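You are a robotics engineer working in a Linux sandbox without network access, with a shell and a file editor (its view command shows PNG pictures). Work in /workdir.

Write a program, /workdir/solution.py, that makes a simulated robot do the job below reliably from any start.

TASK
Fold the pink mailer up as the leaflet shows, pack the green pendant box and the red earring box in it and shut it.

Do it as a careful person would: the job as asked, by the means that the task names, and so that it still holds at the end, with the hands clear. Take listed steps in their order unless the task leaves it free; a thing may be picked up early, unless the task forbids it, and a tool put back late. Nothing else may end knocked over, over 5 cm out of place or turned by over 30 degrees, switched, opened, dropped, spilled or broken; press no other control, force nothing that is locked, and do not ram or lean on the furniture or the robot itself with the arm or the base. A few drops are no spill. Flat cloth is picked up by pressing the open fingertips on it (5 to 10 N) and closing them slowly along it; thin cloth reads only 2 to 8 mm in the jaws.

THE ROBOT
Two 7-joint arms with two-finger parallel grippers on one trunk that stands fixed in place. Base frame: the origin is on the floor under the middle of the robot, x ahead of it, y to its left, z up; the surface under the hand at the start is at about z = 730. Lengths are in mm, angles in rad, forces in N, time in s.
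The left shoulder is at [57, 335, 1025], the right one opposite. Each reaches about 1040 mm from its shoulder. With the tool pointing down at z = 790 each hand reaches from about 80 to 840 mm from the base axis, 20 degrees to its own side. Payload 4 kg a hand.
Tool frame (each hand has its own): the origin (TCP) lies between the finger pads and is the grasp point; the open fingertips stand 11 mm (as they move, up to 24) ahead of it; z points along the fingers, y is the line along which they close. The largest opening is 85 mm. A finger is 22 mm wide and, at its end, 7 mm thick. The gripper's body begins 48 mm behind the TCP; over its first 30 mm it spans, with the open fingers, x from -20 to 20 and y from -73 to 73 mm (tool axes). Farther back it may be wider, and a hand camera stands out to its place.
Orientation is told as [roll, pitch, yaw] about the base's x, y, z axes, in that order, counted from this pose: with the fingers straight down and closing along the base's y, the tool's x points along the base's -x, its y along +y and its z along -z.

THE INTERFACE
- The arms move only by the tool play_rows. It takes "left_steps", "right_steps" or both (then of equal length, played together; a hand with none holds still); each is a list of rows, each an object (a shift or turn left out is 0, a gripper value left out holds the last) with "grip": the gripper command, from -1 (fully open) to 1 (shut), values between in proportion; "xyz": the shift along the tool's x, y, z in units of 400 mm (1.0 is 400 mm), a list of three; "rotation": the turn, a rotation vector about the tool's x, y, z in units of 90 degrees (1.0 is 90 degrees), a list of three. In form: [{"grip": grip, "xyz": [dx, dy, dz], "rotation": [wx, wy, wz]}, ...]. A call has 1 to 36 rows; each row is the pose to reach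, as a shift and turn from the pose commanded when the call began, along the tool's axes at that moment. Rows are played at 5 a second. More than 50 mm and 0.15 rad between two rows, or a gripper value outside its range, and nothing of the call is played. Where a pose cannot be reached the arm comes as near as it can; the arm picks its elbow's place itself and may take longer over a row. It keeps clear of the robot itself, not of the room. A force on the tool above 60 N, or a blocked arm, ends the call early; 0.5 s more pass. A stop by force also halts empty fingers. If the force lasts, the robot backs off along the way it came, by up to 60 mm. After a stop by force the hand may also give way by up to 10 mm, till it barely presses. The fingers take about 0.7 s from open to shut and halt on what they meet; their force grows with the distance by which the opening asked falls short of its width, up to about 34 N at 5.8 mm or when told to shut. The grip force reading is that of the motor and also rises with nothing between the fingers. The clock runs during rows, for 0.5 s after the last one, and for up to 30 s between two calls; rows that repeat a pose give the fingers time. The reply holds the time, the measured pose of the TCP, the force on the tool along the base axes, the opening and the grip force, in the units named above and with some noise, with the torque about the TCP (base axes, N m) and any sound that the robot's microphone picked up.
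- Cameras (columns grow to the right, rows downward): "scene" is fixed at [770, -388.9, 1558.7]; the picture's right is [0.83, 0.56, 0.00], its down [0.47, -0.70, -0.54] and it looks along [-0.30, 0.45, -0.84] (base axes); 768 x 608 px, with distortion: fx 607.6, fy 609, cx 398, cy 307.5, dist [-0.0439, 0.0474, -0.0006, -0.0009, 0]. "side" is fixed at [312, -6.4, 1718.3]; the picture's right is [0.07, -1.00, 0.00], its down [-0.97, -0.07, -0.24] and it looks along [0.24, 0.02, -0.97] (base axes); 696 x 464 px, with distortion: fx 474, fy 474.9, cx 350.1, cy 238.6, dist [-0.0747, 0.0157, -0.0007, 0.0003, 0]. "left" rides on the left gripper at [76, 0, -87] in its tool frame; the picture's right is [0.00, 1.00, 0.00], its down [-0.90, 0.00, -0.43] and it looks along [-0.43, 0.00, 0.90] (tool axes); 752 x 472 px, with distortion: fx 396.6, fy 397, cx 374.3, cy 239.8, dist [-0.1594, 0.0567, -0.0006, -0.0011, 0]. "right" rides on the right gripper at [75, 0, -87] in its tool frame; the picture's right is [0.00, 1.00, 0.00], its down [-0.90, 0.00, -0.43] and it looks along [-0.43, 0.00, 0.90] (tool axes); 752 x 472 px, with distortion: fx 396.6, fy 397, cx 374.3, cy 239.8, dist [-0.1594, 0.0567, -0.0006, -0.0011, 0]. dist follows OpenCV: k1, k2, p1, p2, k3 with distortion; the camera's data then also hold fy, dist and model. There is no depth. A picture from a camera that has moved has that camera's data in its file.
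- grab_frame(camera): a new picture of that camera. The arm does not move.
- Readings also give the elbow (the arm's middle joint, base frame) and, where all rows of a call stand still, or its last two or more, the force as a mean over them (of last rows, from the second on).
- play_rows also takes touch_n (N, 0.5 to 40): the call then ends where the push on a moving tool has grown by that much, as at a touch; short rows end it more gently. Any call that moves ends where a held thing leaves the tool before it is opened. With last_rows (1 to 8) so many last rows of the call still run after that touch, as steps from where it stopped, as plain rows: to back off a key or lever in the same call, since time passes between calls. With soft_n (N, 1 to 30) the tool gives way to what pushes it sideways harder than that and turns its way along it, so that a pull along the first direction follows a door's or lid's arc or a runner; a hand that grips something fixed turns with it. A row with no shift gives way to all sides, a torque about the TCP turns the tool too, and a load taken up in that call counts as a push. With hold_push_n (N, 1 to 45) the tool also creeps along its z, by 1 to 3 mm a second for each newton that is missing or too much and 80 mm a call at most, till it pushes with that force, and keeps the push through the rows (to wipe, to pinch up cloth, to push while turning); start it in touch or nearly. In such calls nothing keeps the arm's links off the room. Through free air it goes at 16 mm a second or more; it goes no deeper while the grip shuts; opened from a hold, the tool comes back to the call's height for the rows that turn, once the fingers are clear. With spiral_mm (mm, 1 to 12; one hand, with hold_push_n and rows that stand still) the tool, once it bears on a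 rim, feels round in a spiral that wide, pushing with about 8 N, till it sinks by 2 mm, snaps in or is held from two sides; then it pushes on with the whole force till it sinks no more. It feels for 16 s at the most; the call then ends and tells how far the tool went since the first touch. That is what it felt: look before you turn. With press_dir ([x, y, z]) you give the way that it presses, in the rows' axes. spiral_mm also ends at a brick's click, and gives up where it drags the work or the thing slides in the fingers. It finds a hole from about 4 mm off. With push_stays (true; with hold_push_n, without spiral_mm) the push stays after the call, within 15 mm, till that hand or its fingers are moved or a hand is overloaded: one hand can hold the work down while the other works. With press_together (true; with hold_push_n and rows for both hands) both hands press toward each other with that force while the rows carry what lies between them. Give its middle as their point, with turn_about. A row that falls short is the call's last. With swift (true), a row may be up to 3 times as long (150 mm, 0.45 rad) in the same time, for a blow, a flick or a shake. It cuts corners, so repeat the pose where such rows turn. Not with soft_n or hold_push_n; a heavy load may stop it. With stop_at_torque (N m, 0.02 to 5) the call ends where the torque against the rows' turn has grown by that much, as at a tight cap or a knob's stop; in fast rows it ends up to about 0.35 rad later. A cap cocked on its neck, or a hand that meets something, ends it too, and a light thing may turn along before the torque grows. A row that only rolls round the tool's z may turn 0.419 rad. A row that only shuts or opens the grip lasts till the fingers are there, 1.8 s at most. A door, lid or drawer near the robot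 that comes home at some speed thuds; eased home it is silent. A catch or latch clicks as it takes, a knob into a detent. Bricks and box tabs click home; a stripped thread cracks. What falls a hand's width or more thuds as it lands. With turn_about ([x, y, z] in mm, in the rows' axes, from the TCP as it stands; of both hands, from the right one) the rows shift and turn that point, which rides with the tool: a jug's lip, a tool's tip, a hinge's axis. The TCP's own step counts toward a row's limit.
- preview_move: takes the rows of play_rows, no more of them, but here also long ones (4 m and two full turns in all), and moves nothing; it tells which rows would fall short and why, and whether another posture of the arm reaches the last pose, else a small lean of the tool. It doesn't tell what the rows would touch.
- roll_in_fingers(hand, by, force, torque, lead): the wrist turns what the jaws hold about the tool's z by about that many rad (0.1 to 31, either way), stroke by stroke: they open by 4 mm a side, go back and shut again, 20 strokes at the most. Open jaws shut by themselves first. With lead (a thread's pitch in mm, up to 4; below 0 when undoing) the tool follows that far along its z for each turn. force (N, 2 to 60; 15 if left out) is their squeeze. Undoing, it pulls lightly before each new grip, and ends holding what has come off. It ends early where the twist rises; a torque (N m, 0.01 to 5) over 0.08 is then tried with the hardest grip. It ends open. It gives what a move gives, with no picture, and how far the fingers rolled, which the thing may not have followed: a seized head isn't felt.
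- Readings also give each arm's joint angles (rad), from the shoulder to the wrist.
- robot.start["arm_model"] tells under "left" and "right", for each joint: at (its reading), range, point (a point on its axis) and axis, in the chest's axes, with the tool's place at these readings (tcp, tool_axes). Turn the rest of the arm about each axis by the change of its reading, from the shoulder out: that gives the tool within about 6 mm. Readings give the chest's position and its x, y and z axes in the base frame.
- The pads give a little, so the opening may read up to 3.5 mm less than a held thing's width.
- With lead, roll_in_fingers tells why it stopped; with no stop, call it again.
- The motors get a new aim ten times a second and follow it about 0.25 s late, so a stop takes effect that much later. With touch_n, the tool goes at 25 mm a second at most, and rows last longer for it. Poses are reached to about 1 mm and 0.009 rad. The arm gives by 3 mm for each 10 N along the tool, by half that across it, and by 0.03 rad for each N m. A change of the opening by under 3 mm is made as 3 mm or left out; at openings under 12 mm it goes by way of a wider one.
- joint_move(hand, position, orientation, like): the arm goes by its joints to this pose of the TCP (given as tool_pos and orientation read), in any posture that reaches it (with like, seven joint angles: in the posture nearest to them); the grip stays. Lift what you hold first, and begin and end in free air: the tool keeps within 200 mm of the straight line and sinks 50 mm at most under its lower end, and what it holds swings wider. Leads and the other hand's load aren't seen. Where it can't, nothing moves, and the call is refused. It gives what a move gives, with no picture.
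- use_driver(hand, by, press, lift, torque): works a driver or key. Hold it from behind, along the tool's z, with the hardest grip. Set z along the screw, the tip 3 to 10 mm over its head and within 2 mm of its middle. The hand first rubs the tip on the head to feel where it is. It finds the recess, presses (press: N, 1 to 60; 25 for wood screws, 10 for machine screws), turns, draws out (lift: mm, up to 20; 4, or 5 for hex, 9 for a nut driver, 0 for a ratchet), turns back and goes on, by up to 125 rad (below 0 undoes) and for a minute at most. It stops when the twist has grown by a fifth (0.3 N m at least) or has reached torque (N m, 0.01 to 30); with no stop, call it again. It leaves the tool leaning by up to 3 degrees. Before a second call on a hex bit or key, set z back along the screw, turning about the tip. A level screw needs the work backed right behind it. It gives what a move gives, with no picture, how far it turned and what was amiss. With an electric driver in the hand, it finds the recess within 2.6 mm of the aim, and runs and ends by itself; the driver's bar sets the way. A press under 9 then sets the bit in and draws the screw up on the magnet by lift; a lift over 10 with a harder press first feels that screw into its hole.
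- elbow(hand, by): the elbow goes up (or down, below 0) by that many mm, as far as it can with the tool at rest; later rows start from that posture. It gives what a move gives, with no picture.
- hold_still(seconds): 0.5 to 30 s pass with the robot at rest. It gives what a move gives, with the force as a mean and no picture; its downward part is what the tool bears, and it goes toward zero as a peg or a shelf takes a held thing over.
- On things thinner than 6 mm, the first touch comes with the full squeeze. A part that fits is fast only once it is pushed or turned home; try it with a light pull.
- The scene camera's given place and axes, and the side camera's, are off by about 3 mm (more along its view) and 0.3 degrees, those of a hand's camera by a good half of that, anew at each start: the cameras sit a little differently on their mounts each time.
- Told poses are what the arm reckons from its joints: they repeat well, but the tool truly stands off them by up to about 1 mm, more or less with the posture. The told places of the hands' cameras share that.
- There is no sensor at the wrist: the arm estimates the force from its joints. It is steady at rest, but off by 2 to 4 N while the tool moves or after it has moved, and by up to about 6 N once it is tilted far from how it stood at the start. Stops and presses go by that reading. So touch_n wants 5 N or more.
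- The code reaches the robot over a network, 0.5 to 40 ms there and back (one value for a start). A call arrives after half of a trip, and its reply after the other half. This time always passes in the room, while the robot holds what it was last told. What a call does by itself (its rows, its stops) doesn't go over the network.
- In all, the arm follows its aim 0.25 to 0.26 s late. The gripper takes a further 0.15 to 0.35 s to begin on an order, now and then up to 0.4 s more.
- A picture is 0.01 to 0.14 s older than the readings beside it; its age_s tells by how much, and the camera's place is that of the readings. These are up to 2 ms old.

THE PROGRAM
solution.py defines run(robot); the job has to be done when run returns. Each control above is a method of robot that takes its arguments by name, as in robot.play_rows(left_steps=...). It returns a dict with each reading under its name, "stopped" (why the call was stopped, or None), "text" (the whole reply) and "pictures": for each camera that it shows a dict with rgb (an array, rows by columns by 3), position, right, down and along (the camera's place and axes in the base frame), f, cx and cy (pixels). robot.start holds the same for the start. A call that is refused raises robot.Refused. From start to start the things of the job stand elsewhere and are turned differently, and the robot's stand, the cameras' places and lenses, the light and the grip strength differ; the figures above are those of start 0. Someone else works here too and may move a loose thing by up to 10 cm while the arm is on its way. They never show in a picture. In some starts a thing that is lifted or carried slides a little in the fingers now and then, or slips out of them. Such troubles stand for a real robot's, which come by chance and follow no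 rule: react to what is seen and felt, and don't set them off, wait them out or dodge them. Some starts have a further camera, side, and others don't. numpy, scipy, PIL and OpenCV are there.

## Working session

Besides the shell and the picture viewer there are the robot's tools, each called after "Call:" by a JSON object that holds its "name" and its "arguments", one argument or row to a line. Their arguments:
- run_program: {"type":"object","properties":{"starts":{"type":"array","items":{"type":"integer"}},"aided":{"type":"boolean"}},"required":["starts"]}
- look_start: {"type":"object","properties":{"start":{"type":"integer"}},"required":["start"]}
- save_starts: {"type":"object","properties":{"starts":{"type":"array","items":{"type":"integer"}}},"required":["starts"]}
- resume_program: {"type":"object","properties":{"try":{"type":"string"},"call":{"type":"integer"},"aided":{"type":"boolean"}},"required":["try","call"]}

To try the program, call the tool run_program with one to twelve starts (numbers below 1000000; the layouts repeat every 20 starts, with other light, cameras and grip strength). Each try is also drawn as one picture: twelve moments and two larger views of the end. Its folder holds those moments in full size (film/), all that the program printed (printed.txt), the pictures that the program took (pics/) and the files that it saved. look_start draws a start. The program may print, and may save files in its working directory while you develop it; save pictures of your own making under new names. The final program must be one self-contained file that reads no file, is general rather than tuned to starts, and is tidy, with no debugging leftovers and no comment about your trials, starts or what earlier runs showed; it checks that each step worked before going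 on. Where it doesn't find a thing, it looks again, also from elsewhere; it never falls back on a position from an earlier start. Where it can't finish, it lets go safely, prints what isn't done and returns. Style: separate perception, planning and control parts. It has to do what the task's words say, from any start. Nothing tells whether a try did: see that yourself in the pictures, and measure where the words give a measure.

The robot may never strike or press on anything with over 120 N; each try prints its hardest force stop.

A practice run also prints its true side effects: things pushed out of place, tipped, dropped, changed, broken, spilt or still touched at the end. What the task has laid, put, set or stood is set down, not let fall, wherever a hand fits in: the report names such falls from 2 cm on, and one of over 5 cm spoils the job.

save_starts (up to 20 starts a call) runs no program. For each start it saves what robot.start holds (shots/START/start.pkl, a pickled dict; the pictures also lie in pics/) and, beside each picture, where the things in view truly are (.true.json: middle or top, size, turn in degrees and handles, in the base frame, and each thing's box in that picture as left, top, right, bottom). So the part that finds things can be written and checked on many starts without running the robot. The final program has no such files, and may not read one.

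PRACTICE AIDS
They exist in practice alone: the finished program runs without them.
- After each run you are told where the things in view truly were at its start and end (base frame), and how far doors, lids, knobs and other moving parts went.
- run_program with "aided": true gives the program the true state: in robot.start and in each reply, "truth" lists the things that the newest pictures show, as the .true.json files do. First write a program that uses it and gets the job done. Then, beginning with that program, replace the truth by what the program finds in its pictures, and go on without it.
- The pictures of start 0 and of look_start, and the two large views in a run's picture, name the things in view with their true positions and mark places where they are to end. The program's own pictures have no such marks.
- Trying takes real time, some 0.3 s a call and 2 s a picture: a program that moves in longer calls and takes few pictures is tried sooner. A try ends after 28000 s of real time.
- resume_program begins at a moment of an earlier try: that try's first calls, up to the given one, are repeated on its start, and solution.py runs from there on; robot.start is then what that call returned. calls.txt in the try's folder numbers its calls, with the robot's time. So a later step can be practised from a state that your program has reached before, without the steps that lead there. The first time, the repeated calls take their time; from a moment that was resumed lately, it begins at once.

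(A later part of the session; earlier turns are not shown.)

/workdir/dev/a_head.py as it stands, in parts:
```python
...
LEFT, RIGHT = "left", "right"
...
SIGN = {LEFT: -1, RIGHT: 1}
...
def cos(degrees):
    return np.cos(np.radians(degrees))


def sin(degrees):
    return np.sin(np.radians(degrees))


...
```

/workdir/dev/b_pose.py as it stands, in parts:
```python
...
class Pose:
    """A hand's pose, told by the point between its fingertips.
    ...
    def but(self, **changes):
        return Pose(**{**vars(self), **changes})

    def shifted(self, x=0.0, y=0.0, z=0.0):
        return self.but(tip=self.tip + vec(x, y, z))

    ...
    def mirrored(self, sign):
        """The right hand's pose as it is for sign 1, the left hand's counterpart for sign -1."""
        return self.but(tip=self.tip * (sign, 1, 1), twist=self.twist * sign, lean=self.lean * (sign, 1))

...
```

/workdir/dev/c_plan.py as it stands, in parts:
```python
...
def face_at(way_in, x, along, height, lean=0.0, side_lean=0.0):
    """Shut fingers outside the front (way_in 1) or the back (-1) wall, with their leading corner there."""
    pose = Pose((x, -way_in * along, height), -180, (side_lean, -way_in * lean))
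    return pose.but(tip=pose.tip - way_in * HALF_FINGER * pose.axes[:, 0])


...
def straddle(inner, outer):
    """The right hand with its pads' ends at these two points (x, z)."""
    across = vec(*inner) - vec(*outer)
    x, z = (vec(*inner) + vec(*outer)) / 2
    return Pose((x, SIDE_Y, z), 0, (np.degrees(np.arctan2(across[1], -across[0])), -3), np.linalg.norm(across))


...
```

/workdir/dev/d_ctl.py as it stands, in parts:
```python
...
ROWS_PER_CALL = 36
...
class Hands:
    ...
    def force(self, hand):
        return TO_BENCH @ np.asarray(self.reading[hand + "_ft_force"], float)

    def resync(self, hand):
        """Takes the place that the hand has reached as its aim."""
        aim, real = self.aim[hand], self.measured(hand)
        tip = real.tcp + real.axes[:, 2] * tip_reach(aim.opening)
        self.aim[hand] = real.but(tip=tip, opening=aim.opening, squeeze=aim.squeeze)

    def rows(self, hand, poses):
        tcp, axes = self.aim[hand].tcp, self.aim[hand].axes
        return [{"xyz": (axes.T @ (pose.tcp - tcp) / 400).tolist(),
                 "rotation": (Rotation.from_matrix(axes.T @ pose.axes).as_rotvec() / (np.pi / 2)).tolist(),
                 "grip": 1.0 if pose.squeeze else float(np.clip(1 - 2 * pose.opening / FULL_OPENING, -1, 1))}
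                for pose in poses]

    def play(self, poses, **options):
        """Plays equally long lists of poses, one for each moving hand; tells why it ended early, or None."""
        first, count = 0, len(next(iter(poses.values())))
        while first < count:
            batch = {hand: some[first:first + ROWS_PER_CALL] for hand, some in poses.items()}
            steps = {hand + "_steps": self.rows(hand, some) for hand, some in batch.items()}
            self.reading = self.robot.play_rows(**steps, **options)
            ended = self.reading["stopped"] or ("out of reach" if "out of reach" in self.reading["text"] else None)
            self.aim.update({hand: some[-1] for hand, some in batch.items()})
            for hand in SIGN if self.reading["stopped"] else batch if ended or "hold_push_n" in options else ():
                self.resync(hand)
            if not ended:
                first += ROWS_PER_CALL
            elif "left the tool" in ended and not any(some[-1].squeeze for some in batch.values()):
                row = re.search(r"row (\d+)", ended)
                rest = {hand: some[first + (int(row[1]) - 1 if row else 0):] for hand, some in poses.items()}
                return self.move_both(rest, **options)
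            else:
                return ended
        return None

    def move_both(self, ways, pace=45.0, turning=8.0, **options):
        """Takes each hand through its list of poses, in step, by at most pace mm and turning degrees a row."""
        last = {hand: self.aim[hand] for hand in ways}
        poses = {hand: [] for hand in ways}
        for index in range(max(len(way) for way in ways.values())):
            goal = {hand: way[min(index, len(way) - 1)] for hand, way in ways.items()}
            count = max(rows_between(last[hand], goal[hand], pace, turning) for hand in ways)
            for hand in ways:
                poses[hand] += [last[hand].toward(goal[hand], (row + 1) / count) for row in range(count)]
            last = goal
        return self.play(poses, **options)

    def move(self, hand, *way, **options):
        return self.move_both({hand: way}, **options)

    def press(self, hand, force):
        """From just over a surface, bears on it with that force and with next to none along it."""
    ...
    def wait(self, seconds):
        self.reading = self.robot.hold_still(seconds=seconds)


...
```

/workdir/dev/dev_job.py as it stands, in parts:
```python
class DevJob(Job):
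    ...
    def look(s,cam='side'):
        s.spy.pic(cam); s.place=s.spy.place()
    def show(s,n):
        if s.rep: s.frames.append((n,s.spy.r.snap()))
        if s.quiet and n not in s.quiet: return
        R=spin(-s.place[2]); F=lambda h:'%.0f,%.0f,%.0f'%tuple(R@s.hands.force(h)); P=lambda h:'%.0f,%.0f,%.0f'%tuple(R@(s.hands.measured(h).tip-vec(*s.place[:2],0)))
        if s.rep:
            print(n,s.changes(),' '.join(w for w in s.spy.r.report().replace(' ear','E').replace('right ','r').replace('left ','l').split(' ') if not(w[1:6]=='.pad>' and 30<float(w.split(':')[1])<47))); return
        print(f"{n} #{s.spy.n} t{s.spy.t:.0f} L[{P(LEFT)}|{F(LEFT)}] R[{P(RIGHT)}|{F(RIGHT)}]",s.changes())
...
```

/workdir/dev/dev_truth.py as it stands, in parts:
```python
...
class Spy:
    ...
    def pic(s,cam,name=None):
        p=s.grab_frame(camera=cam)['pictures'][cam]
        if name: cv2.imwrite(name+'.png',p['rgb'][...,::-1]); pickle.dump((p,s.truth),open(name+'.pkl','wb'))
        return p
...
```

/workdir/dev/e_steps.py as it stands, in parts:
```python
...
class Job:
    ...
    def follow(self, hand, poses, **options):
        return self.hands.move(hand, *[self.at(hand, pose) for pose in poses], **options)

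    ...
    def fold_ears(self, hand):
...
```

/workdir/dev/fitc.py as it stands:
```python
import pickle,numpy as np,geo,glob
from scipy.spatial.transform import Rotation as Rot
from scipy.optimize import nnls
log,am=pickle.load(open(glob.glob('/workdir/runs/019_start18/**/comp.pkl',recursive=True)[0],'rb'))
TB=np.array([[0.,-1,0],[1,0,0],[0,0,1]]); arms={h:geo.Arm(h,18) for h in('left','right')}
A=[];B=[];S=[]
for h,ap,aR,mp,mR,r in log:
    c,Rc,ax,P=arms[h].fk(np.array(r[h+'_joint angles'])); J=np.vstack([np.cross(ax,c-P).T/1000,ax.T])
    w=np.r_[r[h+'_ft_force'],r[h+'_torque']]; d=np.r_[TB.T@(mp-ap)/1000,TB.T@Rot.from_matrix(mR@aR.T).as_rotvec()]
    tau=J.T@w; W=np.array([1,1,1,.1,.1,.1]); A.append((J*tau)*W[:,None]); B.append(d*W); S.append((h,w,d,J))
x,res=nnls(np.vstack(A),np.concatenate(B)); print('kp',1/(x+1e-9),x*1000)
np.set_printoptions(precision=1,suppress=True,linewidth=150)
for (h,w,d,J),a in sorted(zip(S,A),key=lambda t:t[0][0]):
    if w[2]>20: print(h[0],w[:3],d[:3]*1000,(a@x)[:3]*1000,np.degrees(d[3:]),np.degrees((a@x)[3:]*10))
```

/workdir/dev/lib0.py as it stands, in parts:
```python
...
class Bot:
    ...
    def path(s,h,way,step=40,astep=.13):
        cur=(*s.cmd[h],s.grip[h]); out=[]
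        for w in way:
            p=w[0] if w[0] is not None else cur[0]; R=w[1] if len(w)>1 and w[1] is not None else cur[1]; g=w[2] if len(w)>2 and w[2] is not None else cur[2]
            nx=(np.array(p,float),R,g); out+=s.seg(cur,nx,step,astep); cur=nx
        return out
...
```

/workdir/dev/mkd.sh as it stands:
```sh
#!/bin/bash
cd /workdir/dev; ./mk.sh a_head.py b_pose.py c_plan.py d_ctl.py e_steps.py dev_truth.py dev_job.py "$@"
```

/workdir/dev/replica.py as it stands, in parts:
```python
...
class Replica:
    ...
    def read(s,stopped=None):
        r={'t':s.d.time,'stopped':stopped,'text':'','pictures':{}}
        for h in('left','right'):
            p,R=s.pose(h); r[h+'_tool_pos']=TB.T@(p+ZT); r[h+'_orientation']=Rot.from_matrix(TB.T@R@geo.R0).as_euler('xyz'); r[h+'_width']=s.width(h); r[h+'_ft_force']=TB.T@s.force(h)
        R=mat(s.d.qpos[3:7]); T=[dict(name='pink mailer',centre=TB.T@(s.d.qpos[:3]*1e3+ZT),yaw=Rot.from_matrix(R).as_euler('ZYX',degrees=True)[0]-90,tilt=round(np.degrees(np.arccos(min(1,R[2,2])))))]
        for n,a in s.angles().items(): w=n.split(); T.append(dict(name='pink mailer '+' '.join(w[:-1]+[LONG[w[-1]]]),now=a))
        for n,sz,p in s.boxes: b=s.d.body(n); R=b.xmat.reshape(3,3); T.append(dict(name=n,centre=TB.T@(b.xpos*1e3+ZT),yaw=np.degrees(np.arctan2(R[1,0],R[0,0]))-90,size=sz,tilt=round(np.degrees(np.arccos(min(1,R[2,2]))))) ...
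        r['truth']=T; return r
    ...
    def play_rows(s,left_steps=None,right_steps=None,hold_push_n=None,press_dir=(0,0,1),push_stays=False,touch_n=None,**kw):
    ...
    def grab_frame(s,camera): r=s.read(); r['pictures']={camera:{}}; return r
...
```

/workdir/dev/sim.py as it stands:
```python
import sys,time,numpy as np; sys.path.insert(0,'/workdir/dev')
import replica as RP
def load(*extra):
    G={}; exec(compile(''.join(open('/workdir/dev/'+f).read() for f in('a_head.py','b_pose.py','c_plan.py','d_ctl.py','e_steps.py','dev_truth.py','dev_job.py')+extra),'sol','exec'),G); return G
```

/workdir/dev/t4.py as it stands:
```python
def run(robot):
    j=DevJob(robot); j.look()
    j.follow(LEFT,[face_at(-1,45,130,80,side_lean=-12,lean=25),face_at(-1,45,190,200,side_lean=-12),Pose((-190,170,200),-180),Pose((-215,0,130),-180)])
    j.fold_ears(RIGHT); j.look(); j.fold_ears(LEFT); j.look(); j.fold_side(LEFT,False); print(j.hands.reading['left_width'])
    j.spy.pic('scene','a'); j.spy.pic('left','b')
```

Call:
{"name": "resume_program", "arguments": {
  "try": "029_start18",
  "call": 104,
  "aided": true
}}

```text
start 18: the program ran to its end; ended at 284 s after 21 calls; force stops 2, the hardest at 72 N; side effects: order mailer is still touched; order mailer left side is still touched; order mailer right front ear is still touched; order mailer left inner is still touched; picture: runs/030_start18/film.png
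truly, at the start (base frame, mm): pink mailer middle [426.0, 125.0, 731.0], turned -84.0 degrees; green pendant box middle [702.0, -121.0, 740.0], turned -113.0 degrees; pink mailer inside top [430.0, 125.0, 733.0], turned -84.0 degrees; red earring box middle [562.0, -76.0, 741.0], turned -82.0 degrees; pink mailer left back ear middle [500.0, 237.0, 731.0], turned to 0.0 degrees (shut 90.0, open 0.0); pink mailer back wall middle [512.0, 134.0, 731.0], turned to -0.0 degrees (shut 90.0, open 0.0); pink mailer left lid wing middle [586.0, 238.0, 731.0], turned to 0.0 degrees (shut 90.0, open 0.0); pink mailer left outer wall middle [414.0, 240.0, 731.0], turned to -0.0 degrees (shut 90.0, open 0.0); pink mailer left wall top middle [410.0, 276.0, 731.0], turned to 0.0 degrees (shut 90.0, open 0.0); pink mailer lid middle [596.0, 143.0, 731.0], turned to -0.0 degrees (shut 90.0, open 0.0); pink mailer left inner wall middle [406.0, 311.0, 731.0], turned to 0.0 degrees (shut 90.0, open 0.0); folded teal t-shirt middle [515.0, -252.0, 760.0], turned -89.0 degrees; pink mailer left front ear middle [330.0, 219.0, 731.0], turned to -0.0 degrees (shut 90.0, open 0.0); pink mailer right back ear middle [521.0, 31.0, 731.0], turned to 0.0 degrees (shut 90.0, open 0.0); pink mailer tuck flap middle [677.0, 151.0, 731.0], turned to -0.0 degrees (shut 90.0, open 0.0); pink mailer front wall middle [340.0, 116.0, 731.0], turned to 0.0 degrees (shut 90.0, open 0.0)
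truly, at the end (base frame, mm): pink mailer middle [400.0, 141.0, 731.0], turned -91.0 degrees; green pendant box middle [702.0, -121.0, 740.0], turned -113.0 degrees; pink mailer inside top [404.0, 141.0, 733.0], turned -91.0 degrees; red earring box middle [562.0, -76.0, 741.0], turned -82.0 degrees; pink mailer left wall top middle [402.0, 224.0, 799.0], turned to 44.7 degrees (shut 90.0, open 0.0); pink mailer left inner wall middle [401.0, 191.0, 793.0], turned to 63.0 degrees (shut 90.0, open 0.0); pink mailer left outer wall middle [402.0, 226.0, 764.0], turned to 87.6 degrees (shut 90.0, open 0.0); pink mailer left front ear middle [364.0, 222.0, 767.0], turned to 88.8 degrees (shut 90.0, open 0.0); pink mailer right front ear middle [358.0, 49.0, 766.0], turned to 59.6 degrees (shut 90.0, open 0.0); pink mailer right back ear middle [435.0, 55.0, 766.0], turned to 77.1 degrees (shut 90.0, open 0.0); pink mailer left back ear middle [442.0, 205.0, 765.0], turned to 130.1 degrees (shut 90.0, open 0.0); pink mailer right outer wall middle [399.0, 25.0, 732.0], turned to 0.0 degrees (shut 90.0, open 0.0); pink mailer front wall middle [339.0, 142.0, 763.0], turned to 77.1 degrees (shut 90.0, open 0.0); pink mailer right wall top middle [398.0, -11.0, 732.0], turned to -0.1 degrees (shut 90.0, open 0.0); pink mailer back wall middle [459.0, 140.0, 764.0], turned to 80.9 degrees (shut 90.0, open 0.0); pink mailer left lid wing middle [474.0, 236.0, 847.0], turned to -0.6 degrees (shut 90.0, open 0.0)
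truly, parts that move: pink mailer left back ear turns from 90 (shut) to 0 (open) degrees: 0 at the start, 0 to 165.8 on the way, 130.1 at the end; pink mailer back wall turns from 90 (shut) to 0 (open) degrees: -0 at the start, -0 to 91 on the way, 80.9 at the end; pink mailer left lid wing turns from 90 (shut) to 0 (open) degrees: 0 at the start, -0.6 to 0.1 on the way, -0.6 at the end; pink mailer left outer wall turns from 90 (shut) to 0 (open) degrees: -0 at the start, -0 to 91.8 on the way, 87.6 at the end; pink mailer left wall top turns from 90 (shut) to 0 (open) degrees: 0 at the start, -5 to 87.1 on the way, 44.7 at the end; pink mailer lid turns from 90 (shut) to 0 (open) degrees: -0 at the start, -0 to 0.4 on the way, -0 at the end; pink mailer left inner wall turns from 90 (shut) to 0 (open) degrees: 0 at the start, 0 to 79.6 on the way, 63 at the end; pink mailer left front ear turns from 90 (shut) to 0 (open) degrees: -0 at the start, -0 to 98 on the way, 88.8 at the end
start #4 t252 L[-96,-4,68|-0,3,-0] R[45,-8,4|1,-1,41] back=74 front=77 LBE=86 LFE=87 LI=6 LO=80 LT=-5 RBE=83 RFE=86 |-127 401 0 w3,0
35 #5 t255 L[-138,-4,43|-8,1,11] R[45,-8,4|1,-1,41] LI=35 LO=38 LT=26 |-127 401 1 w5,0
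  #6 play_rows: stopped in row 3 (left hand): the held thing left the tool; the commanded pose is now the measured o 
22 #6 t256 L[-144,-4,29|1,-2,1] R[45,-8,5|3,-1,5] LI=15 LO=23 LT=72 |-127 400 0 w4,0
16 #7 t257 L[-138,-3,25|-7,0,17] R[46,-7,5|2,0,3] LFE=88 LI=13 LO=18 LT=86 |-120 401 0 w4,0
held #8 t262 L[-137,-3,24|-6,1,17] R[46,-8,5|2,0,3] front=78 |-119 401 0 w4,0
back #9 t264 L[-115,-3,60|1,1,-2] R[45,-8,6|1,0,3] LFE=86 LI=11 LO=55 LT=45 |-122 401 0 tilt1 w3,0
free #10 t268 L[-175,-3,125|2,1,-0] R[45,-8,5|1,0,3] LI=16 |-121 401 0 w60,0
ready #11 t270 L[-155,-3,71|4,2,-2] R[45,-8,5|1,0,3] LO=39 |-121 401 0 w58,0
roll #12 t271 L[-125,-4,63|1,2,-1] R[45,-8,5|1,0,3] LI=25 LO=42 LT=59 |-121 401 0 w58,0
roll #13 t273 L[-91,-3,58|2,2,-0] R[45,-8,5|1,0,3] LI=28 LO=60 LT=68 |-121 401 0 w58,0
roll #14 t274 L[-69,-3,51|5,4,6] R[45,-8,5|1,0,3] LBE=113 LI=34 LO=76 LT=70 |-121 401 0 w53,0
roll #15 t275 L[-59,-3,49|6,-0,17] R[45,-8,5|1,0,3] back=87 LBE=157 LFE=89 LI=47 LO=89 LT=59 |-121 401 0 w53,0
roll #16 t276 L[-57,-3,50|7,-5,38] R[46,-8,5|1,0,4] back=91 LBE=165 LFE=95 LI=68 LO=91 LT=40 |-121 401 0 w48,0
roll #17 t277 L[-56,-3,53|12,-6,51] R[46,-8,5|0,1,2] LFE=98 LI=71 LT=37 |-121 401 0 w44,0
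  #18 play_rows: stopped in row 1 (left hand): the force on the tool passed its limit at 62 N (the readings are from  
roll #18 t278 L[-56,-1,57|1,0,7] R[46,-8,5|2,-1,4]  |-120 401 -1 w40,0
  #19 play_rows: stopped in row 3 (left hand): the force on the tool passed its limit at 72 N (the readings are from  
squeezed #19 t279 L[-57,1,59|-3,1,5] R[46,-8,5|1,1,4] LI=73 LT=35 |-120 402 -1 w37,0
held #20 t283 L[-58,1,59|-4,0,5] R[46,-8,5|1,0,4] LBE=163 LI=80 LT=29 |-120 402 -1 w36,0
open #21 t284 L[-83,-3,32|-5,4,11] R[46,-8,5|1,1,2] back=81 front=77 LBE=130 LFE=89 LI=63 LO=88 LT=45 RBE=77 RFE=60 |-141 400 -1 w51,0
```

```bash
cd /workdir/dev
cat > /tmp/s3.py <<'EOF'
import sys; sys.path.insert(0,'/workdir/dev')
from sim import *
G=load('t4.py')
r=RP.Replica((-125,426,6)); r.load('/tmp/a3.pkl'); G['Spy'].pic=lambda s,*a:s.grab_frame(camera='side')
j=G['DevJob'](r); j.look(); globals().update({k:v for k,v in G.items() if not k.startswith('__')})
j.follow(LEFT,[face_at(-1,45,130,80,side_lean=-12,lean=25),face_at(-1,45,190,200,side_lean=-12),Pose((-190,170,200),-180),Pose((-215,0,130),-180)])
j.show('s')
j.fold_ears(RIGHT)
EOF
time python3 /tmp/s3.py; grep -n "rest\|recover\|creep" /workdir/dev/fitc.py | head
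```

```text
s back=81 front=82 |-127 399 -0 w0,76 
held  |-127 399 -0 w0,0 L.pad>floor:30.0
over front=75 RFE=144 |-128 399 -0 w0,0 R.pad>rfrontE:11.5
ear front=82 RFE=85 |-128 399 -0 w0,0 L.pad>floor:30.0 R.pad>rfrontE:3.0
over back=76 RBE=140 |-128 400 1 w0,0 R.pad>rbackE:11.0
ear back=82 RBE=83 |-128 400 1 w0,0 L.pad>floor:30.0 R.pad>rbackE:3.0
real	0m6.156s
user	0m6.078s
sys	0m0.117s
```

```bash
cd /workdir/dev; python3 - <<'EOF'
s=open('d_ctl.py').read()
old=s[s.index('    def play(self'):s.index('    def move_both')]
new='''    def play(self, poses, carrying=False, **options):
        """Plays equally long lists of poses, one for each moving hand; tells why it ended early, or None.
        Card that shifts in the fingers ends nothing, unless a thing is being carried."""
        first, count = 0, len(next(iter(poses.values())))
        while first < count:
            batch = {hand: some[first:first + ROWS_PER_CALL] for hand, some in poses.items()}
            steps = {hand + "_steps": self.rows(hand, some) for hand, some in batch.items()}
            self.reading = self.robot.play_rows(**steps, **options)
            ended = self.reading["stopped"] or ("out of reach" if "out of reach" in self.reading["text"] else None)
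            self.aim.update({hand: some[-1] for hand, some in batch.items()})
            bearing = {hand: [self.aim[hand]] for hand in self.unloaded if hand not in batch}
            for hand in SIGN if self.reading["stopped"] else batch if ended or "hold_push_n" in options else ():
                self.resync(hand)
            if not ended:
                first += ROWS_PER_CALL
            elif "left the tool" in ended and not carrying:
                row = re.search(r"row (\\d+)", ended)
                rest = {hand: some[first + (int(row[1]) - 1 if row else 0):] for hand, some in poses.items()}
                if bearing:
                    self.move_both(bearing, pace=10)
                return self.move_both(rest, **options)
            else:
                return ended
        return None

'''
open('d_ctl.py','w').write(s.replace(old,new))
EOF
cat > t5.py <<'EOF'
def run(robot):
    j=DevJob(robot); h=j.hands; j.look(); j.spy.pic('left'); j.spy.pic('scene'); j.look()
    h.aim[LEFT]=h.aim[LEFT].but(squeeze=True)
    h.move(RIGHT,h.aim[RIGHT]); j.show('start0')
    if h.force(RIGHT)[2]<20: h.move(RIGHT,h.aim[RIGHT].shifted(z=2)); h.press(RIGHT,42)
    else: h.unloaded[RIGHT]=h.aim[RIGHT]
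    j.show('start')
    M=lambda way:[p.mirrored(-1) for p in way]
    def clamp(lo,lean,w=2.6,out=3.0,push=0):
        return Pose((83+(65.2-push)*cos(lo)+out*sin(lean),-4,1.3+(65.2-push)*sin(lo)+out*cos(lean)),0,(lean,-2),w,w<3)
    j.follow(LEFT,M([clamp(65,6),clamp(50,0,push=2),clamp(35,-8,push=5),clamp(22,-18,push=9),clamp(16,-27,push=11)]),pace=6); j.show(16)
    h.wait(5); j.show('held')
    j.follow(LEFT,M([clamp(30,-27,push=2),clamp(45,-24),clamp(55,-22)]),pace=7); j.show('back')
    j.follow(LEFT,M([clamp(55,-22,60,8),clamp(55,-10,60,70),Pose((175,-4,125),0,(30,-3),45)]),pace=15); j.show('free')
    roll=M([straddle(a,b) for a,b in(((150,88),(173,49)),((100,84),(122,44)),((78,92),(100,52)),((60,92),(84.5,54)),((42,78),(84.5,46)),((42,52),(84.5,36)),((48,36),(84.5,30)),((60,28),(84.5,28)))])
    j.follow(LEFT,[roll[0]],pace=20); j.show('ready')
    for p in roll[1:]: j.follow(LEFT,[p],pace=8); j.show('roll')
    P=lambda z,w,sq=False:Pose((-79.6,-4,z),0,(0,-3),w,sq)
    j.follow(LEFT,[P(28,9,True)]*2); j.show('squeezed'); h.wait(3); j.show('held')
    j.follow(LEFT,[P(28,40)]*2); j.show('open')
EOF
./mkd.sh t5.py
```

```text
ok
```

Call:
{"name": "resume_program", "arguments": {
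  "try": "029_start18",
  "call": 104,
  "aided": true
}}

```text
start 18: the program ran to its end; ended at 287 s after 22 calls; force stops 0; side effects: order mailer is still touched; order mailer left inner is still touched; picture: runs/031_start18/film.png
truly, at the start (base frame, mm): pink mailer middle [426.0, 125.0, 731.0], turned -84.0 degrees; green pendant box middle [702.0, -121.0, 740.0], turned -113.0 degrees; pink mailer inside top [430.0, 125.0, 733.0], turned -84.0 degrees; red earring box middle [562.0, -76.0, 741.0], turned -82.0 degrees; pink mailer left back ear middle [500.0, 237.0, 731.0], turned to 0.0 degrees (shut 90.0, open 0.0); pink mailer back wall middle [512.0, 134.0, 731.0], turned to -0.0 degrees (shut 90.0, open 0.0); pink mailer left lid wing middle [586.0, 238.0, 731.0], turned to 0.0 degrees (shut 90.0, open 0.0); pink mailer left outer wall middle [414.0, 240.0, 731.0], turned to -0.0 degrees (shut 90.0, open 0.0); pink mailer left wall top middle [410.0, 276.0, 731.0], turned to 0.0 degrees (shut 90.0, open 0.0); pink mailer lid middle [596.0, 143.0, 731.0], turned to -0.0 degrees (shut 90.0, open 0.0); pink mailer left inner wall middle [406.0, 311.0, 731.0], turned to 0.0 degrees (shut 90.0, open 0.0); folded teal t-shirt middle [515.0, -252.0, 760.0], turned -89.0 degrees; pink mailer left front ear middle [330.0, 219.0, 731.0], turned to -0.0 degrees (shut 90.0, open 0.0); pink mailer right back ear middle [521.0, 31.0, 731.0], turned to 0.0 degrees (shut 90.0, open 0.0); pink mailer tuck flap middle [677.0, 151.0, 731.0], turned to -0.0 degrees (shut 90.0, open 0.0); pink mailer front wall middle [340.0, 116.0, 731.0], turned to 0.0 degrees (shut 90.0, open 0.0)
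truly, at the end (base frame, mm): pink mailer middle [400.0, 128.0, 731.0], turned -90.0 degrees; green pendant box middle [702.0, -121.0, 740.0], turned -113.0 degrees; pink mailer inside top [404.0, 128.0, 733.0], turned -90.0 degrees; red earring box middle [562.0, -76.0, 741.0], turned -82.0 degrees; pink mailer left inner wall middle [401.0, 194.0, 772.0], turned to 105.9 degrees (shut 90.0, open 0.0); pink mailer left outer wall middle [401.0, 212.0, 764.0], turned to 89.2 degrees (shut 90.0, open 0.0); pink mailer left wall top middle [401.0, 210.0, 799.0], turned to 49.4 degrees (shut 90.0, open 0.0); pink mailer left front ear middle [364.0, 209.0, 767.0], turned to 89.3 degrees (shut 90.0, open 0.0); pink mailer right front ear middle [364.0, 47.0, 766.0], turned to 86.2 degrees (shut 90.0, open 0.0); pink mailer left back ear middle [439.0, 208.0, 767.0], turned to 89.2 degrees (shut 90.0, open 0.0); pink mailer right back ear middle [439.0, 45.0, 767.0], turned to 83.2 degrees (shut 90.0, open 0.0); pink mailer right outer wall middle [400.0, 12.0, 732.0], turned to 0.1 degrees (shut 90.0, open 0.0); pink mailer front wall middle [340.0, 129.0, 763.0], turned to 79.3 degrees (shut 90.0, open 0.0); pink mailer back wall middle [462.0, 128.0, 763.0], turned to 75.9 degrees (shut 90.0, open 0.0); pink mailer left lid wing middle [483.0, 224.0, 845.0], turned to 0.1 degrees (shut 90.0, open 0.0); pink mailer right lid wing middle [482.0, 32.0, 846.0], turned to 0.3 degrees (shut 90.0, open 0.0)
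truly, parts that move: pink mailer left back ear turns from 90 (shut) to 0 (open) degrees: 0 at the start, 0 to 89.7 on the way, 89.2 at the end; pink mailer back wall turns from 90 (shut) to 0 (open) degrees: -0 at the start, -0 to 75.9 on the way, 75.9 at the end; pink mailer left lid wing turns from 90 (shut) to 0 (open) degrees: 0 at the start, 0 to 0.1 on the way, 0.1 at the end; pink mailer left outer wall turns from 90 (shut) to 0 (open) degrees: -0 at the start, -0 to 90 on the way, 89.2 at the end; pink mailer left wall top turns from 90 (shut) to 0 (open) degrees: 0 at the start, -5 to 93.8 on the way, 49.4 at the end; pink mailer lid turns from 90 (shut) to 0 (open) degrees: -0 at the start, -0 to 0.4 on the way, 0.1 at the end; pink mailer left inner wall turns from 90 (shut) to 0 (open) degrees: 0 at the start, 0 to 118.3 on the way, 105.9 at the end; pink mailer left front ear turns from 90 (shut) to 0 (open) degrees: -0 at the start, -0 to 89.5 on the way, 89.3 at the end
start0 #5 t253 L[-96,-4,68|-0,3,-0] R[45,-8,4|1,-1,41] back=74 front=77 LBE=86 LFE=87 LI=6 LO=80 LT=-5 RBE=83 RFE=86 |-127 401 1 w3,0
start #5 t253 L[-96,-4,68|-0,3,-0] R[45,-8,4|1,-1,41]  |-127 401 1 w3,0
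  #6 play_rows: stopped in row 14 (left hand): the held thing left the tool; the commanded pose is now the measured  
16 #8 t258 L[-140,-2,25|-11,1,15] R[45,-7,5|3,-3,5] front=80 LO=19 LT=93 |-122 400 0 w4,0
held #9 t264 L[-139,-2,25|-10,1,17] R[46,-7,5|3,-3,5]  |-122 400 -1 w3,0
back #10 t266 L[-119,-3,56|2,-0,0] R[44,-7,5|1,-1,4] LI=8 LO=52 LT=52 |-123 400 0 w3,0
free #11 t270 L[-175,-3,124|4,1,0] R[44,-7,5|0,-0,4] LI=15 |-123 400 0 w45,0
ready #12 t272 L[-161,-4,68|2,3,-1] R[44,-7,5|0,-0,4] LO=40 |-123 400 0 w45,0
roll #13 t274 L[-110,-4,62|2,4,-1] R[44,-7,5|0,-0,4] LI=23 LO=47 LT=63 |-123 400 0 w45,0
roll #14 t275 L[-88,-3,70|1,2,-2] R[44,-7,5|0,-0,4] LI=21 LO=69 LT=54 |-123 400 0 w45,0
roll #15 t276 L[-72,-4,72|1,1,-3] R[45,-7,5|1,-1,5] LBE=88 LFE=88 LO=85 |-123 400 0 w45,0
roll #16 t277 L[-63,-3,60|2,2,-1] R[45,-7,5|1,-0,5] LI=23 LT=64 |-123 400 0 w53,0
roll #17 t279 L[-62,-4,43|2,0,2] R[45,-7,5|0,-0,4] LI=56 LO=87 |-123 400 0 w46,0
roll #18 t280 L[-65,-4,33|3,-0,3] R[45,-7,5|0,-0,4] LI=85 LT=58 |-123 400 0 w37,0
roll #19 t282 L[-69,-3,30|7,0,8] R[44,-7,5|-0,-1,4] LI=104 LO=89 LT=52 |-124 400 0 w27,0
squeezed #20 t282 L[-78,-3,28|4,3,4] R[44,-7,5|-1,-0,4] LBE=90 LFE=90 LI=117 |-128 400 0 w17,0
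held #21 t286 L[-79,-3,28|3,3,4] R[44,-7,5|-1,-0,4] back=76 LI=118 LT=54 |-128 400 0 w14,0
open #22 t287 L[-79,-3,27|2,3,1] R[44,-7,5|-1,-0,4] LI=106 LT=49 |-128 400 0 w41,0
```

```bash
cd /workdir/dev
cat > t5.py <<'EOF'
def run(robot):
    j=DevJob(robot); h=j.hands; j.look(); j.spy.pic('left'); j.spy.pic('scene'); j.look(); j.show('start')
    M=lambda way:[p.mirrored(-1) for p in way]
    top=lambda z,w:Pose((82,0,z),-270,(0,-3),w)
    j.follow(RIGHT,[Pose((45,-8,100),-270,(12,-2)),top(100,78).shifted(y=-4),top(70,78)]); j.show('over')
    j.follow(RIGHT,[top(61,78)],pace=4); j.show('touch')
    for z,w in((58,67),(55,56),(52,46)):
        j.follow(RIGHT,[top(z,w)],pace=4); j.show(w)
    roll=M([straddle(a,b) for a,b in(((150,88),(173,49)),((100,84),(122,44)),((78,92),(100,52)),((60,92),(84.5,54)),((42,78),(84.5,46)),((42,52),(84.5,36)),((48,36),(84.5,30)),((60,28),(84.5,28)))])
    j.follow(LEFT,roll[:4],pace=8); j.show('roll')
    for p in roll[4:]: j.follow(LEFT,[p],pace=8); j.show('roll')
    P=lambda z,w,sq=False:Pose((-79.6,-4,z),0,(0,-3),w,sq)
    j.follow(LEFT,[P(28,9,True)]*2); j.show('squeezed'); h.wait(3); j.show('held')
    j.follow(LEFT,[P(28,40)]*2); j.show('open')
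    j.follow(RIGHT,[top(64,46),top(90,46)],pace=8); j.show('off')
EOF
./mkd.sh t5.py
```

```text
ok
```

Call:
{"name": "resume_program", "arguments": {
  "try": "031_start18",
  "call": 116,
  "aided": true
}}

```text
start 18: the program ran to its end; ended at 300 s after 18 calls; force stops 0; side effects: order mailer left inner is still touched; picture: runs/032_start18/film.png
truly, at the start (base frame, mm): pink mailer middle [426.0, 125.0, 731.0], turned -84.0 degrees; green pendant box middle [702.0, -121.0, 740.0], turned -113.0 degrees; pink mailer inside top [430.0, 125.0, 733.0], turned -84.0 degrees; red earring box middle [562.0, -76.0, 741.0], turned -82.0 degrees; pink mailer left back ear middle [500.0, 237.0, 731.0], turned to 0.0 degrees (shut 90.0, open 0.0); pink mailer back wall middle [512.0, 134.0, 731.0], turned to -0.0 degrees (shut 90.0, open 0.0); pink mailer left lid wing middle [586.0, 238.0, 731.0], turned to 0.0 degrees (shut 90.0, open 0.0); pink mailer left outer wall middle [414.0, 240.0, 731.0], turned to -0.0 degrees (shut 90.0, open 0.0); pink mailer left wall top middle [410.0, 276.0, 731.0], turned to 0.0 degrees (shut 90.0, open 0.0); pink mailer lid middle [596.0, 143.0, 731.0], turned to -0.0 degrees (shut 90.0, open 0.0); pink mailer left inner wall middle [406.0, 311.0, 731.0], turned to 0.0 degrees (shut 90.0, open 0.0); folded teal t-shirt middle [515.0, -252.0, 760.0], turned -89.0 degrees; pink mailer left front ear middle [330.0, 219.0, 731.0], turned to -0.0 degrees (shut 90.0, open 0.0); pink mailer right back ear middle [521.0, 31.0, 731.0], turned to 0.0 degrees (shut 90.0, open 0.0); pink mailer tuck flap middle [677.0, 151.0, 731.0], turned to -0.0 degrees (shut 90.0, open 0.0); pink mailer front wall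 middle [340.0, 116.0, 731.0], turned to 0.0 degrees (shut 90.0, open 0.0)
truly, at the end (base frame, mm): pink mailer middle [400.0, 127.0, 731.0], turned -91.0 degrees; green pendant box middle [702.0, -121.0, 740.0], turned -113.0 degrees; pink mailer inside top [404.0, 127.0, 733.0], turned -91.0 degrees; red earring box middle [562.0, -76.0, 741.0], turned -82.0 degrees; pink mailer left inner wall middle [401.0, 190.0, 770.0], turned to 68.8 degrees (shut 90.0, open 0.0); pink mailer left outer wall middle [402.0, 212.0, 764.0], turned to 88.2 degrees (shut 90.0, open 0.0); pink mailer left wall top middle [402.0, 209.0, 797.0], turned to 82.8 degrees (shut 90.0, open 0.0); pink mailer left front ear middle [370.0, 208.0, 764.0], turned to 89.3 degrees (shut 90.0, open 0.0); pink mailer left back ear middle [435.0, 207.0, 765.0], turned to 89.2 degrees (shut 90.0, open 0.0); pink mailer right lid wing middle [464.0, 30.0, 848.0], turned to -1.4 degrees (shut 90.0, open 0.0); pink mailer right back ear middle [431.0, 43.0, 765.0], turned to 81.1 degrees (shut 90.0, open 0.0); pink mailer right front ear middle [365.0, 45.0, 764.0], turned to 82.1 degrees (shut 90.0, open 0.0); pink mailer front wall middle [344.0, 129.0, 764.0], turned to 86.7 degrees (shut 90.0, open 0.0); pink mailer back wall middle [457.0, 126.0, 764.0], turned to 84.5 degrees (shut 90.0, open 0.0); pink mailer left lid wing middle [468.0, 222.0, 848.0], turned to 0.1 degrees (shut 90.0, open 0.0); pink mailer lid middle [466.0, 126.0, 848.0], turned to -1.3 degrees (shut 90.0, open 0.0)
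truly, parts that move: pink mailer left back ear turns from 90 (shut) to 0 (open) degrees: 0 at the start, 0 to 89.9 on the way, 89.2 at the end; pink mailer back wall turns from 90 (shut) to 0 (open) degrees: -0 at the start, -0 to 90 on the way, 84.5 at the end; pink mailer left lid wing turns from 90 (shut) to 0 (open) degrees: 0 at the start, 0 to 0.1 on the way, 0.1 at the end; pink mailer left outer wall turns from 90 (shut) to 0 (open) degrees: -0 at the start, -0 to 90.3 on the way, 88.2 at the end; pink mailer left wall top turns from 90 (shut) to 0 (open) degrees: 0 at the start, -5 to 99 on the way, 82.8 at the end; pink mailer lid turns from 90 (shut) to 0 (open) degrees: -0 at the start, -6.2 to 0.4 on the way, -1.3 at the end; pink mailer left inner wall turns from 90 (shut) to 0 (open) degrees: 0 at the start, 0 to 83.6 on the way, 68.8 at the end; pink mailer left front ear turns from 90 (shut) to 0 (open) degrees: -0 at the start, -0 to 89.9 on the way, 89.3 at the end
start #4 t272 L[-165,-3,68|2,3,-1] R[40,-6,5|0,-0,4] back=74 front=79 LBE=86 LFE=86 LI=15 LO=40 LT=52 RBE=83 RFE=86 |-123 400 0 w45,0
over #5 t273 L[-165,-3,68|2,3,-2] R[83,-0,68|0,0,4] front=76 |-123 400 0 w45,78
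touch #6 t274 L[-165,-3,68|3,3,-2] R[82,1,64|1,0,9] front=84 |-123 400 0 w45,80
67 #7 t277 L[-165,-3,68|3,3,-2] R[82,0,61|0,1,10] back=85 front=90 lid=-2 RFE=89 |-123 400 0 w45,69
56 #8 t283 L[-165,-3,68|3,3,-2] R[81,1,59|-0,0,11] back=89 front=92 lid=-5 RBE=85 RW=-2 |-123 400 0 w45,58
46 #9 t284 L[-165,-3,68|3,3,-2] R[81,1,57|0,1,13] back=90 LFE=88 lid=-6 |-123 400 0 w45,47
roll #10 t287 L[-73,-4,72|0,4,-2] R[81,0,56|0,0,13] LBE=89 LFE=90 LI=21 LO=89 LT=54 |-123 400 0 w45,47
roll #11 t289 L[-64,-4,61|1,2,-3] R[81,0,56|0,0,12] LI=22 LT=61 |-123 400 0 w54,47
roll #12 t290 L[-63,-4,43|2,2,0] R[81,0,56|-1,0,12] LI=38 LT=80 |-123 400 0 w46,47
roll #13 t292 L[-66,-5,32|2,1,2] R[81,0,56|-1,0,12] LT=98 |-123 400 0 w37,47
roll #14 t293 L[-72,-4,27|3,0,2] R[81,0,56|-1,0,12] LI=59 |-123 400 0 w25,47
squeezed #15 t294 L[-77,-4,29|4,3,4] R[80,1,56|-2,0,12] LI=81 LT=85 RFE=86 |-124 400 -1 w19,47
held #16 t298 L[-78,-4,29|3,2,4] R[80,1,56|-2,0,12] LI=84 LT=84 |-124 400 -1 w18,47
open #17 t299 L[-79,-4,27|2,2,2] R[80,1,56|-1,0,12] LI=71 |-124 400 -1 w40,47
off #18 t300 L[-79,-4,27|2,2,2] R[83,-1,88|-1,-0,0] back=84 front=87 LI=69 lid=-1 RBE=81 RFE=82 |-127 400 -1 w40,44
```

```bash
cd /workdir/dev
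cat > t5.py <<'EOF'
def run(robot):
    j=DevJob(robot); h=j.hands; j.look(); j.spy.pic('left'); j.spy.pic('scene'); j.look(); j.show('start')
    P=lambda z,w,sq=False,x=79.6:Pose((-x,-4,z),0,(0,-3),w,sq)
    def sh(n): j.show(n); print('   grip',h.reading['left_grasp_force'],h.reading['left_torque'])
    for w in(20,16,12,8,4):
        j.follow(LEFT,[P(28,w,x=84.3-max(w,9.4)/2)]*2); sh(w)
    j.follow(LEFT,[P(28,9,True)]*2); sh('sq'); h.wait(3); sh('held'); j.spy.pic('left','a'); j.spy.pic('right','b')
    j.follow(LEFT,[P(28,40)]*2); j.show('open')
EOF
./mkd.sh t5.py
```

```text
ok
```

Call:
{"name": "resume_program", "arguments": {
  "try": "032_start18",
  "call": 130,
  "aided": true
}}

```text
start 18: the program ran to its end; ended at 305 s after 14 calls; force stops 0; side effects: order mailer right back ear is still touched; order mailer left inner is still touched; order mailer right front ear is still touched; order mailer lid is still touched; picture: runs/033_start18/film.png
truly, at the start (base frame, mm): pink mailer middle [426.0, 125.0, 731.0], turned -84.0 degrees; green pendant box middle [702.0, -121.0, 740.0], turned -113.0 degrees; pink mailer inside top [430.0, 125.0, 733.0], turned -84.0 degrees; red earring box middle [562.0, -76.0, 741.0], turned -82.0 degrees; pink mailer left back ear middle [500.0, 237.0, 731.0], turned to 0.0 degrees (shut 90.0, open 0.0); pink mailer back wall middle [512.0, 134.0, 731.0], turned to -0.0 degrees (shut 90.0, open 0.0); pink mailer left lid wing middle [586.0, 238.0, 731.0], turned to 0.0 degrees (shut 90.0, open 0.0); pink mailer left outer wall middle [414.0, 240.0, 731.0], turned to -0.0 degrees (shut 90.0, open 0.0); pink mailer left wall top middle [410.0, 276.0, 731.0], turned to 0.0 degrees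 (shut 90.0, open 0.0); pink mailer lid middle [596.0, 143.0, 731.0], turned to -0.0 degrees (shut 90.0, open 0.0); pink mailer left inner wall middle [406.0, 311.0, 731.0], turned to 0.0 degrees (shut 90.0, open 0.0); folded teal t-shirt middle [515.0, -252.0, 760.0], turned -89.0 degrees; pink mailer left front ear middle [330.0, 219.0, 731.0], turned to -0.0 degrees (shut 90.0, open 0.0); pink mailer right back ear middle [521.0, 31.0, 731.0], turned to 0.0 degrees (shut 90.0, open 0.0); pink mailer tuck flap middle [677.0, 151.0, 731.0], turned to -0.0 degrees (shut 90.0, open 0.0); pink mailer front wall middle [340.0, 116.0, 731.0], turned to 0.0 degrees (shut 90.0, open 0.0)
truly, at the end (base frame, mm): pink mailer middle [400.0, 124.0, 731.0], turned -91.0 degrees; green pendant box middle [702.0, -121.0, 740.0], turned -113.0 degrees; pink mailer inside top [404.0, 124.0, 733.0], turned -91.0 degrees; red earring box middle [562.0, -76.0, 741.0], turned -82.0 degrees; pink mailer left outer wall middle [401.0, 208.0, 764.0], turned to 88.5 degrees (shut 90.0, open 0.0); pink mailer left wall top middle [401.0, 206.0, 797.0], turned to 83.4 degrees (shut 90.0, open 0.0); pink mailer left inner wall middle [401.0, 188.0, 769.0], turned to 72.1 degrees (shut 90.0, open 0.0); pink mailer left front ear middle [371.0, 205.0, 762.0], turned to 89.4 degrees (shut 90.0, open 0.0); pink mailer right front ear middle [370.0, 43.0, 762.0], turned to 86.8 degrees (shut 90.0, open 0.0); pink mailer right back ear middle [430.0, 42.0, 763.0], turned to 84.1 degrees (shut 90.0, open 0.0); pink mailer right lid wing middle [460.0, 28.0, 849.0], turned to -1.3 degrees (shut 90.0, open 0.0); pink mailer right outer wall middle [399.0, 8.0, 732.0], turned to 0.5 degrees (shut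 90.0, open 0.0); pink mailer front wall middle [347.0, 125.0, 764.0], turned to 91.2 degrees (shut 90.0, open 0.0); pink mailer left lid wing middle [461.0, 220.0, 849.0], turned to 0.1 degrees (shut 90.0, open 0.0); pink mailer back wall middle [454.0, 124.0, 764.0], turned to 89.7 degrees (shut 90.0, open 0.0); pink mailer right wall top middle [399.0, -28.0, 732.0], turned to -0.0 degrees (shut 90.0, open 0.0)
truly, parts that move: pink mailer left back ear turns from 90 (shut) to 0 (open) degrees: 0 at the start, 0 to 89.9 on the way, 89.4 at the end; pink mailer back wall turns from 90 (shut) to 0 (open) degrees: -0 at the start, -0 to 90 on the way, 89.7 at the end; pink mailer left lid wing turns from 90 (shut) to 0 (open) degrees: 0 at the start, 0 to 0.1 on the way, 0.1 at the end; pink mailer left outer wall turns from 90 (shut) to 0 (open) degrees: -0 at the start, -0 to 90.3 on the way, 88.5 at the end; pink mailer left wall top turns from 90 (shut) to 0 (open) degrees: 0 at the start, 0 to 99 on the way, 83.4 at the end; pink mailer lid turns from 90 (shut) to 0 (open) degrees: -0 at the start, -6.2 to -0 on the way, -5.6 at the end; pink mailer left inner wall turns from 90 (shut) to 0 (open) degrees: 0 at the start, 0 to 81.9 on the way, 72.1 at the end; pink mailer left front ear turns from 90 (shut) to 0 (open) degrees: -0 at the start, -0 to 89.9 on the way, 89.4 at the end
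start #4 t293 L[-72,-4,27|3,0,2] R[81,1,56|-1,0,12] back=90 front=91 LBE=90 LFE=90 LI=59 LO=90 LT=99 lid=-6 RBE=85 RFE=88 RW=-1 |-123 400 0 w25,47
20 #5 t295 L[-74,-4,28|1,3,1] R[81,1,56|0,1,12] LI=64 LT=98 |-123 400 0 w22,47
   grip 9.4 [0.13, 0.43, -0.14]
16 #6 t296 L[-76,-4,28|1,1,3] R[80,1,56|-2,1,12] LI=70 LT=93 |-124 400 -1 w21,47
   grip 17.3 [-0.11, 0.35, -0.15]
12 #7 t297 L[-77,-4,29|2,3,3] R[80,1,56|-1,1,12] LI=78 LO=89 LT=88 RFE=87 |-124 400 -1 w20,47
   grip 29.9 [-0.38, 0.44, -0.15]
8 #8 t298 L[-77,-4,29|4,2,3] R[80,1,56|-2,1,12]  |-124 400 -1 w19,47
   grip 29.8 [-0.35, 0.46, -0.12]
4 #9 t299 L[-77,-4,29|4,2,3] R[80,1,56|-2,1,12] LI=79 |-124 400 -1 w19,47
   grip 29.0 [-0.36, 0.43, -0.15]
sq #10 t300 L[-77,-4,29|4,2,3] R[80,1,56|-2,1,12] LT=86 |-124 400 -1 w19,47
   grip 29.1 [-0.36, 0.43, -0.15]
held #11 t304 L[-77,-4,29|4,2,3] R[80,1,56|-2,1,12] LI=82 LT=85 RBE=84 |-124 400 -1 w19,47
   grip 27.8 [-0.36, 0.4, -0.18]
open #14 t305 L[-80,-4,28|3,2,1] R[80,1,56|-2,1,12] LI=72 LT=83 |-124 400 -1 w41,47
```

```bash
cd /workdir/runs/033_start18; ls; python3 - <<'EOF'
import pickle,cv2,numpy as np
p,T=pickle.load(open('a.pkl','rb'))
for n,t in T.items():
    if 'left' in n or n=='pink mailer': print(n,{k:v for k,v in t.items() if k not in('name','box','handles','shut','open')})
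im=cv2.imread('a.png'); cv2.imwrite('/workdir/view/a.png',cv2.resize(im,None,fx=1.5,fy=1.5,interpolation=cv2.INTER_CUBIC))
EOF
```

```text
a.pkl
a.png
b.pkl
b.png
calls.txt
film
film.png
pics
printed.txt
solution.py
pink mailer {'centre': [400.0, 124.0, 732.0], 'size': [166.0, 108.0, 3.0], 'yaw': -91.0, 'tilt': 0, 'foot_top_z': [730.0, 733.0]}
pink mailer left wall top {'centre': [401.0, 205.0, 797.0], 'moves': 'turns', 'axis': [1.0, -0.01, 0.0], 'pivot': [401.0, 208.0, 797.0], 'now': 84.7, 'shut_open': [90.0, 0.0]}
pink mailer left inner wall {'centre': [401.0, 194.0, 767.0], 'moves': 'turns', 'axis': [1.0, -0.01, 0.0], 'pivot': [401.0, 202.0, 798.0], 'now': 81.9, 'shut_open': [90.0, 0.0]}
pink mailer left outer wall {'centre': [401.0, 208.0, 765.0], 'moves': 'turns', 'axis': [1.0, -0.01, 0.0], 'pivot': [401.0, 208.0, 732.0], 'now': 89.0, 'shut_open': [90.0, 0.0]}
pink mailer left front ear {'centre': [372.0, 205.0, 763.0], 'moves': 'turns', 'axis': [-0.02, 0.0, -1.0], 'pivot': [348.0, 205.0, 765.0], 'now': 89.4, 'shut_open': [90.0, 0.0]}
pink mailer left back ear {'centre': [431.0, 203.0, 763.0], 'moves': 'turns', 'axis': [0.0, 0.0, 1.0], 'pivot': [454.0, 203.0, 765.0], 'now': 89.9, 'shut_open': [90.0, 0.0]}
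pink mailer left lid wing {'centre': [461.0, 219.0, 849.0], 'moves': 'turns', 'axis': [0.1, 0.0, 0.99], 'pivot': [460.0, 195.0, 847.0], 'now': 0.1, 'shut_open': [90.0, 0.0]}
```

View /workdir/view/a.png

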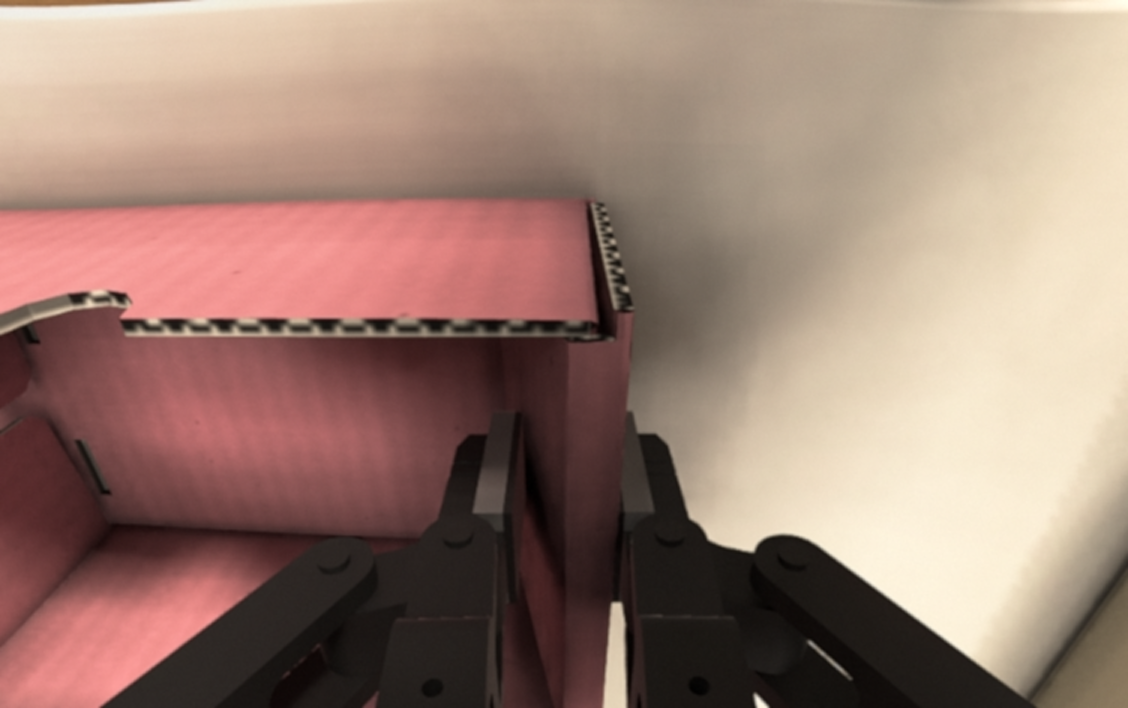

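```bash
cd /workdir/dev
cat > t5.py <<'EOF'
def run(robot):
    j=DevJob(robot); h=j.hands; j.look(); j.spy.pic('left'); j.spy.pic('scene'); j.look(); j.show('start')
    P=lambda z,w,sq=False,x=79.6:Pose((-x,-4,z),0,(0,-3),w,sq)
    def sh(n): j.show(n); print('   grip',h.reading['left_grasp_force'],h.reading['left_torque'])
    j.follow(LEFT,[P(28,32,x=68.3),P(10,32,x=68.3)],pace=8); sh('deep')
    for w in(24,18,12):
        j.follow(LEFT,[P(10,w,x=84.3-max(w,9.4)/2)]*2); sh(w)
    j.follow(LEFT,[P(10,9,True)]*2); sh('sq'); h.wait(3); sh('held'); j.spy.pic('left','a')
    j.follow(LEFT,[P(10,40)]*2); j.show('open')
EOF
./mkd.sh t5.py
```

```text
ok
```

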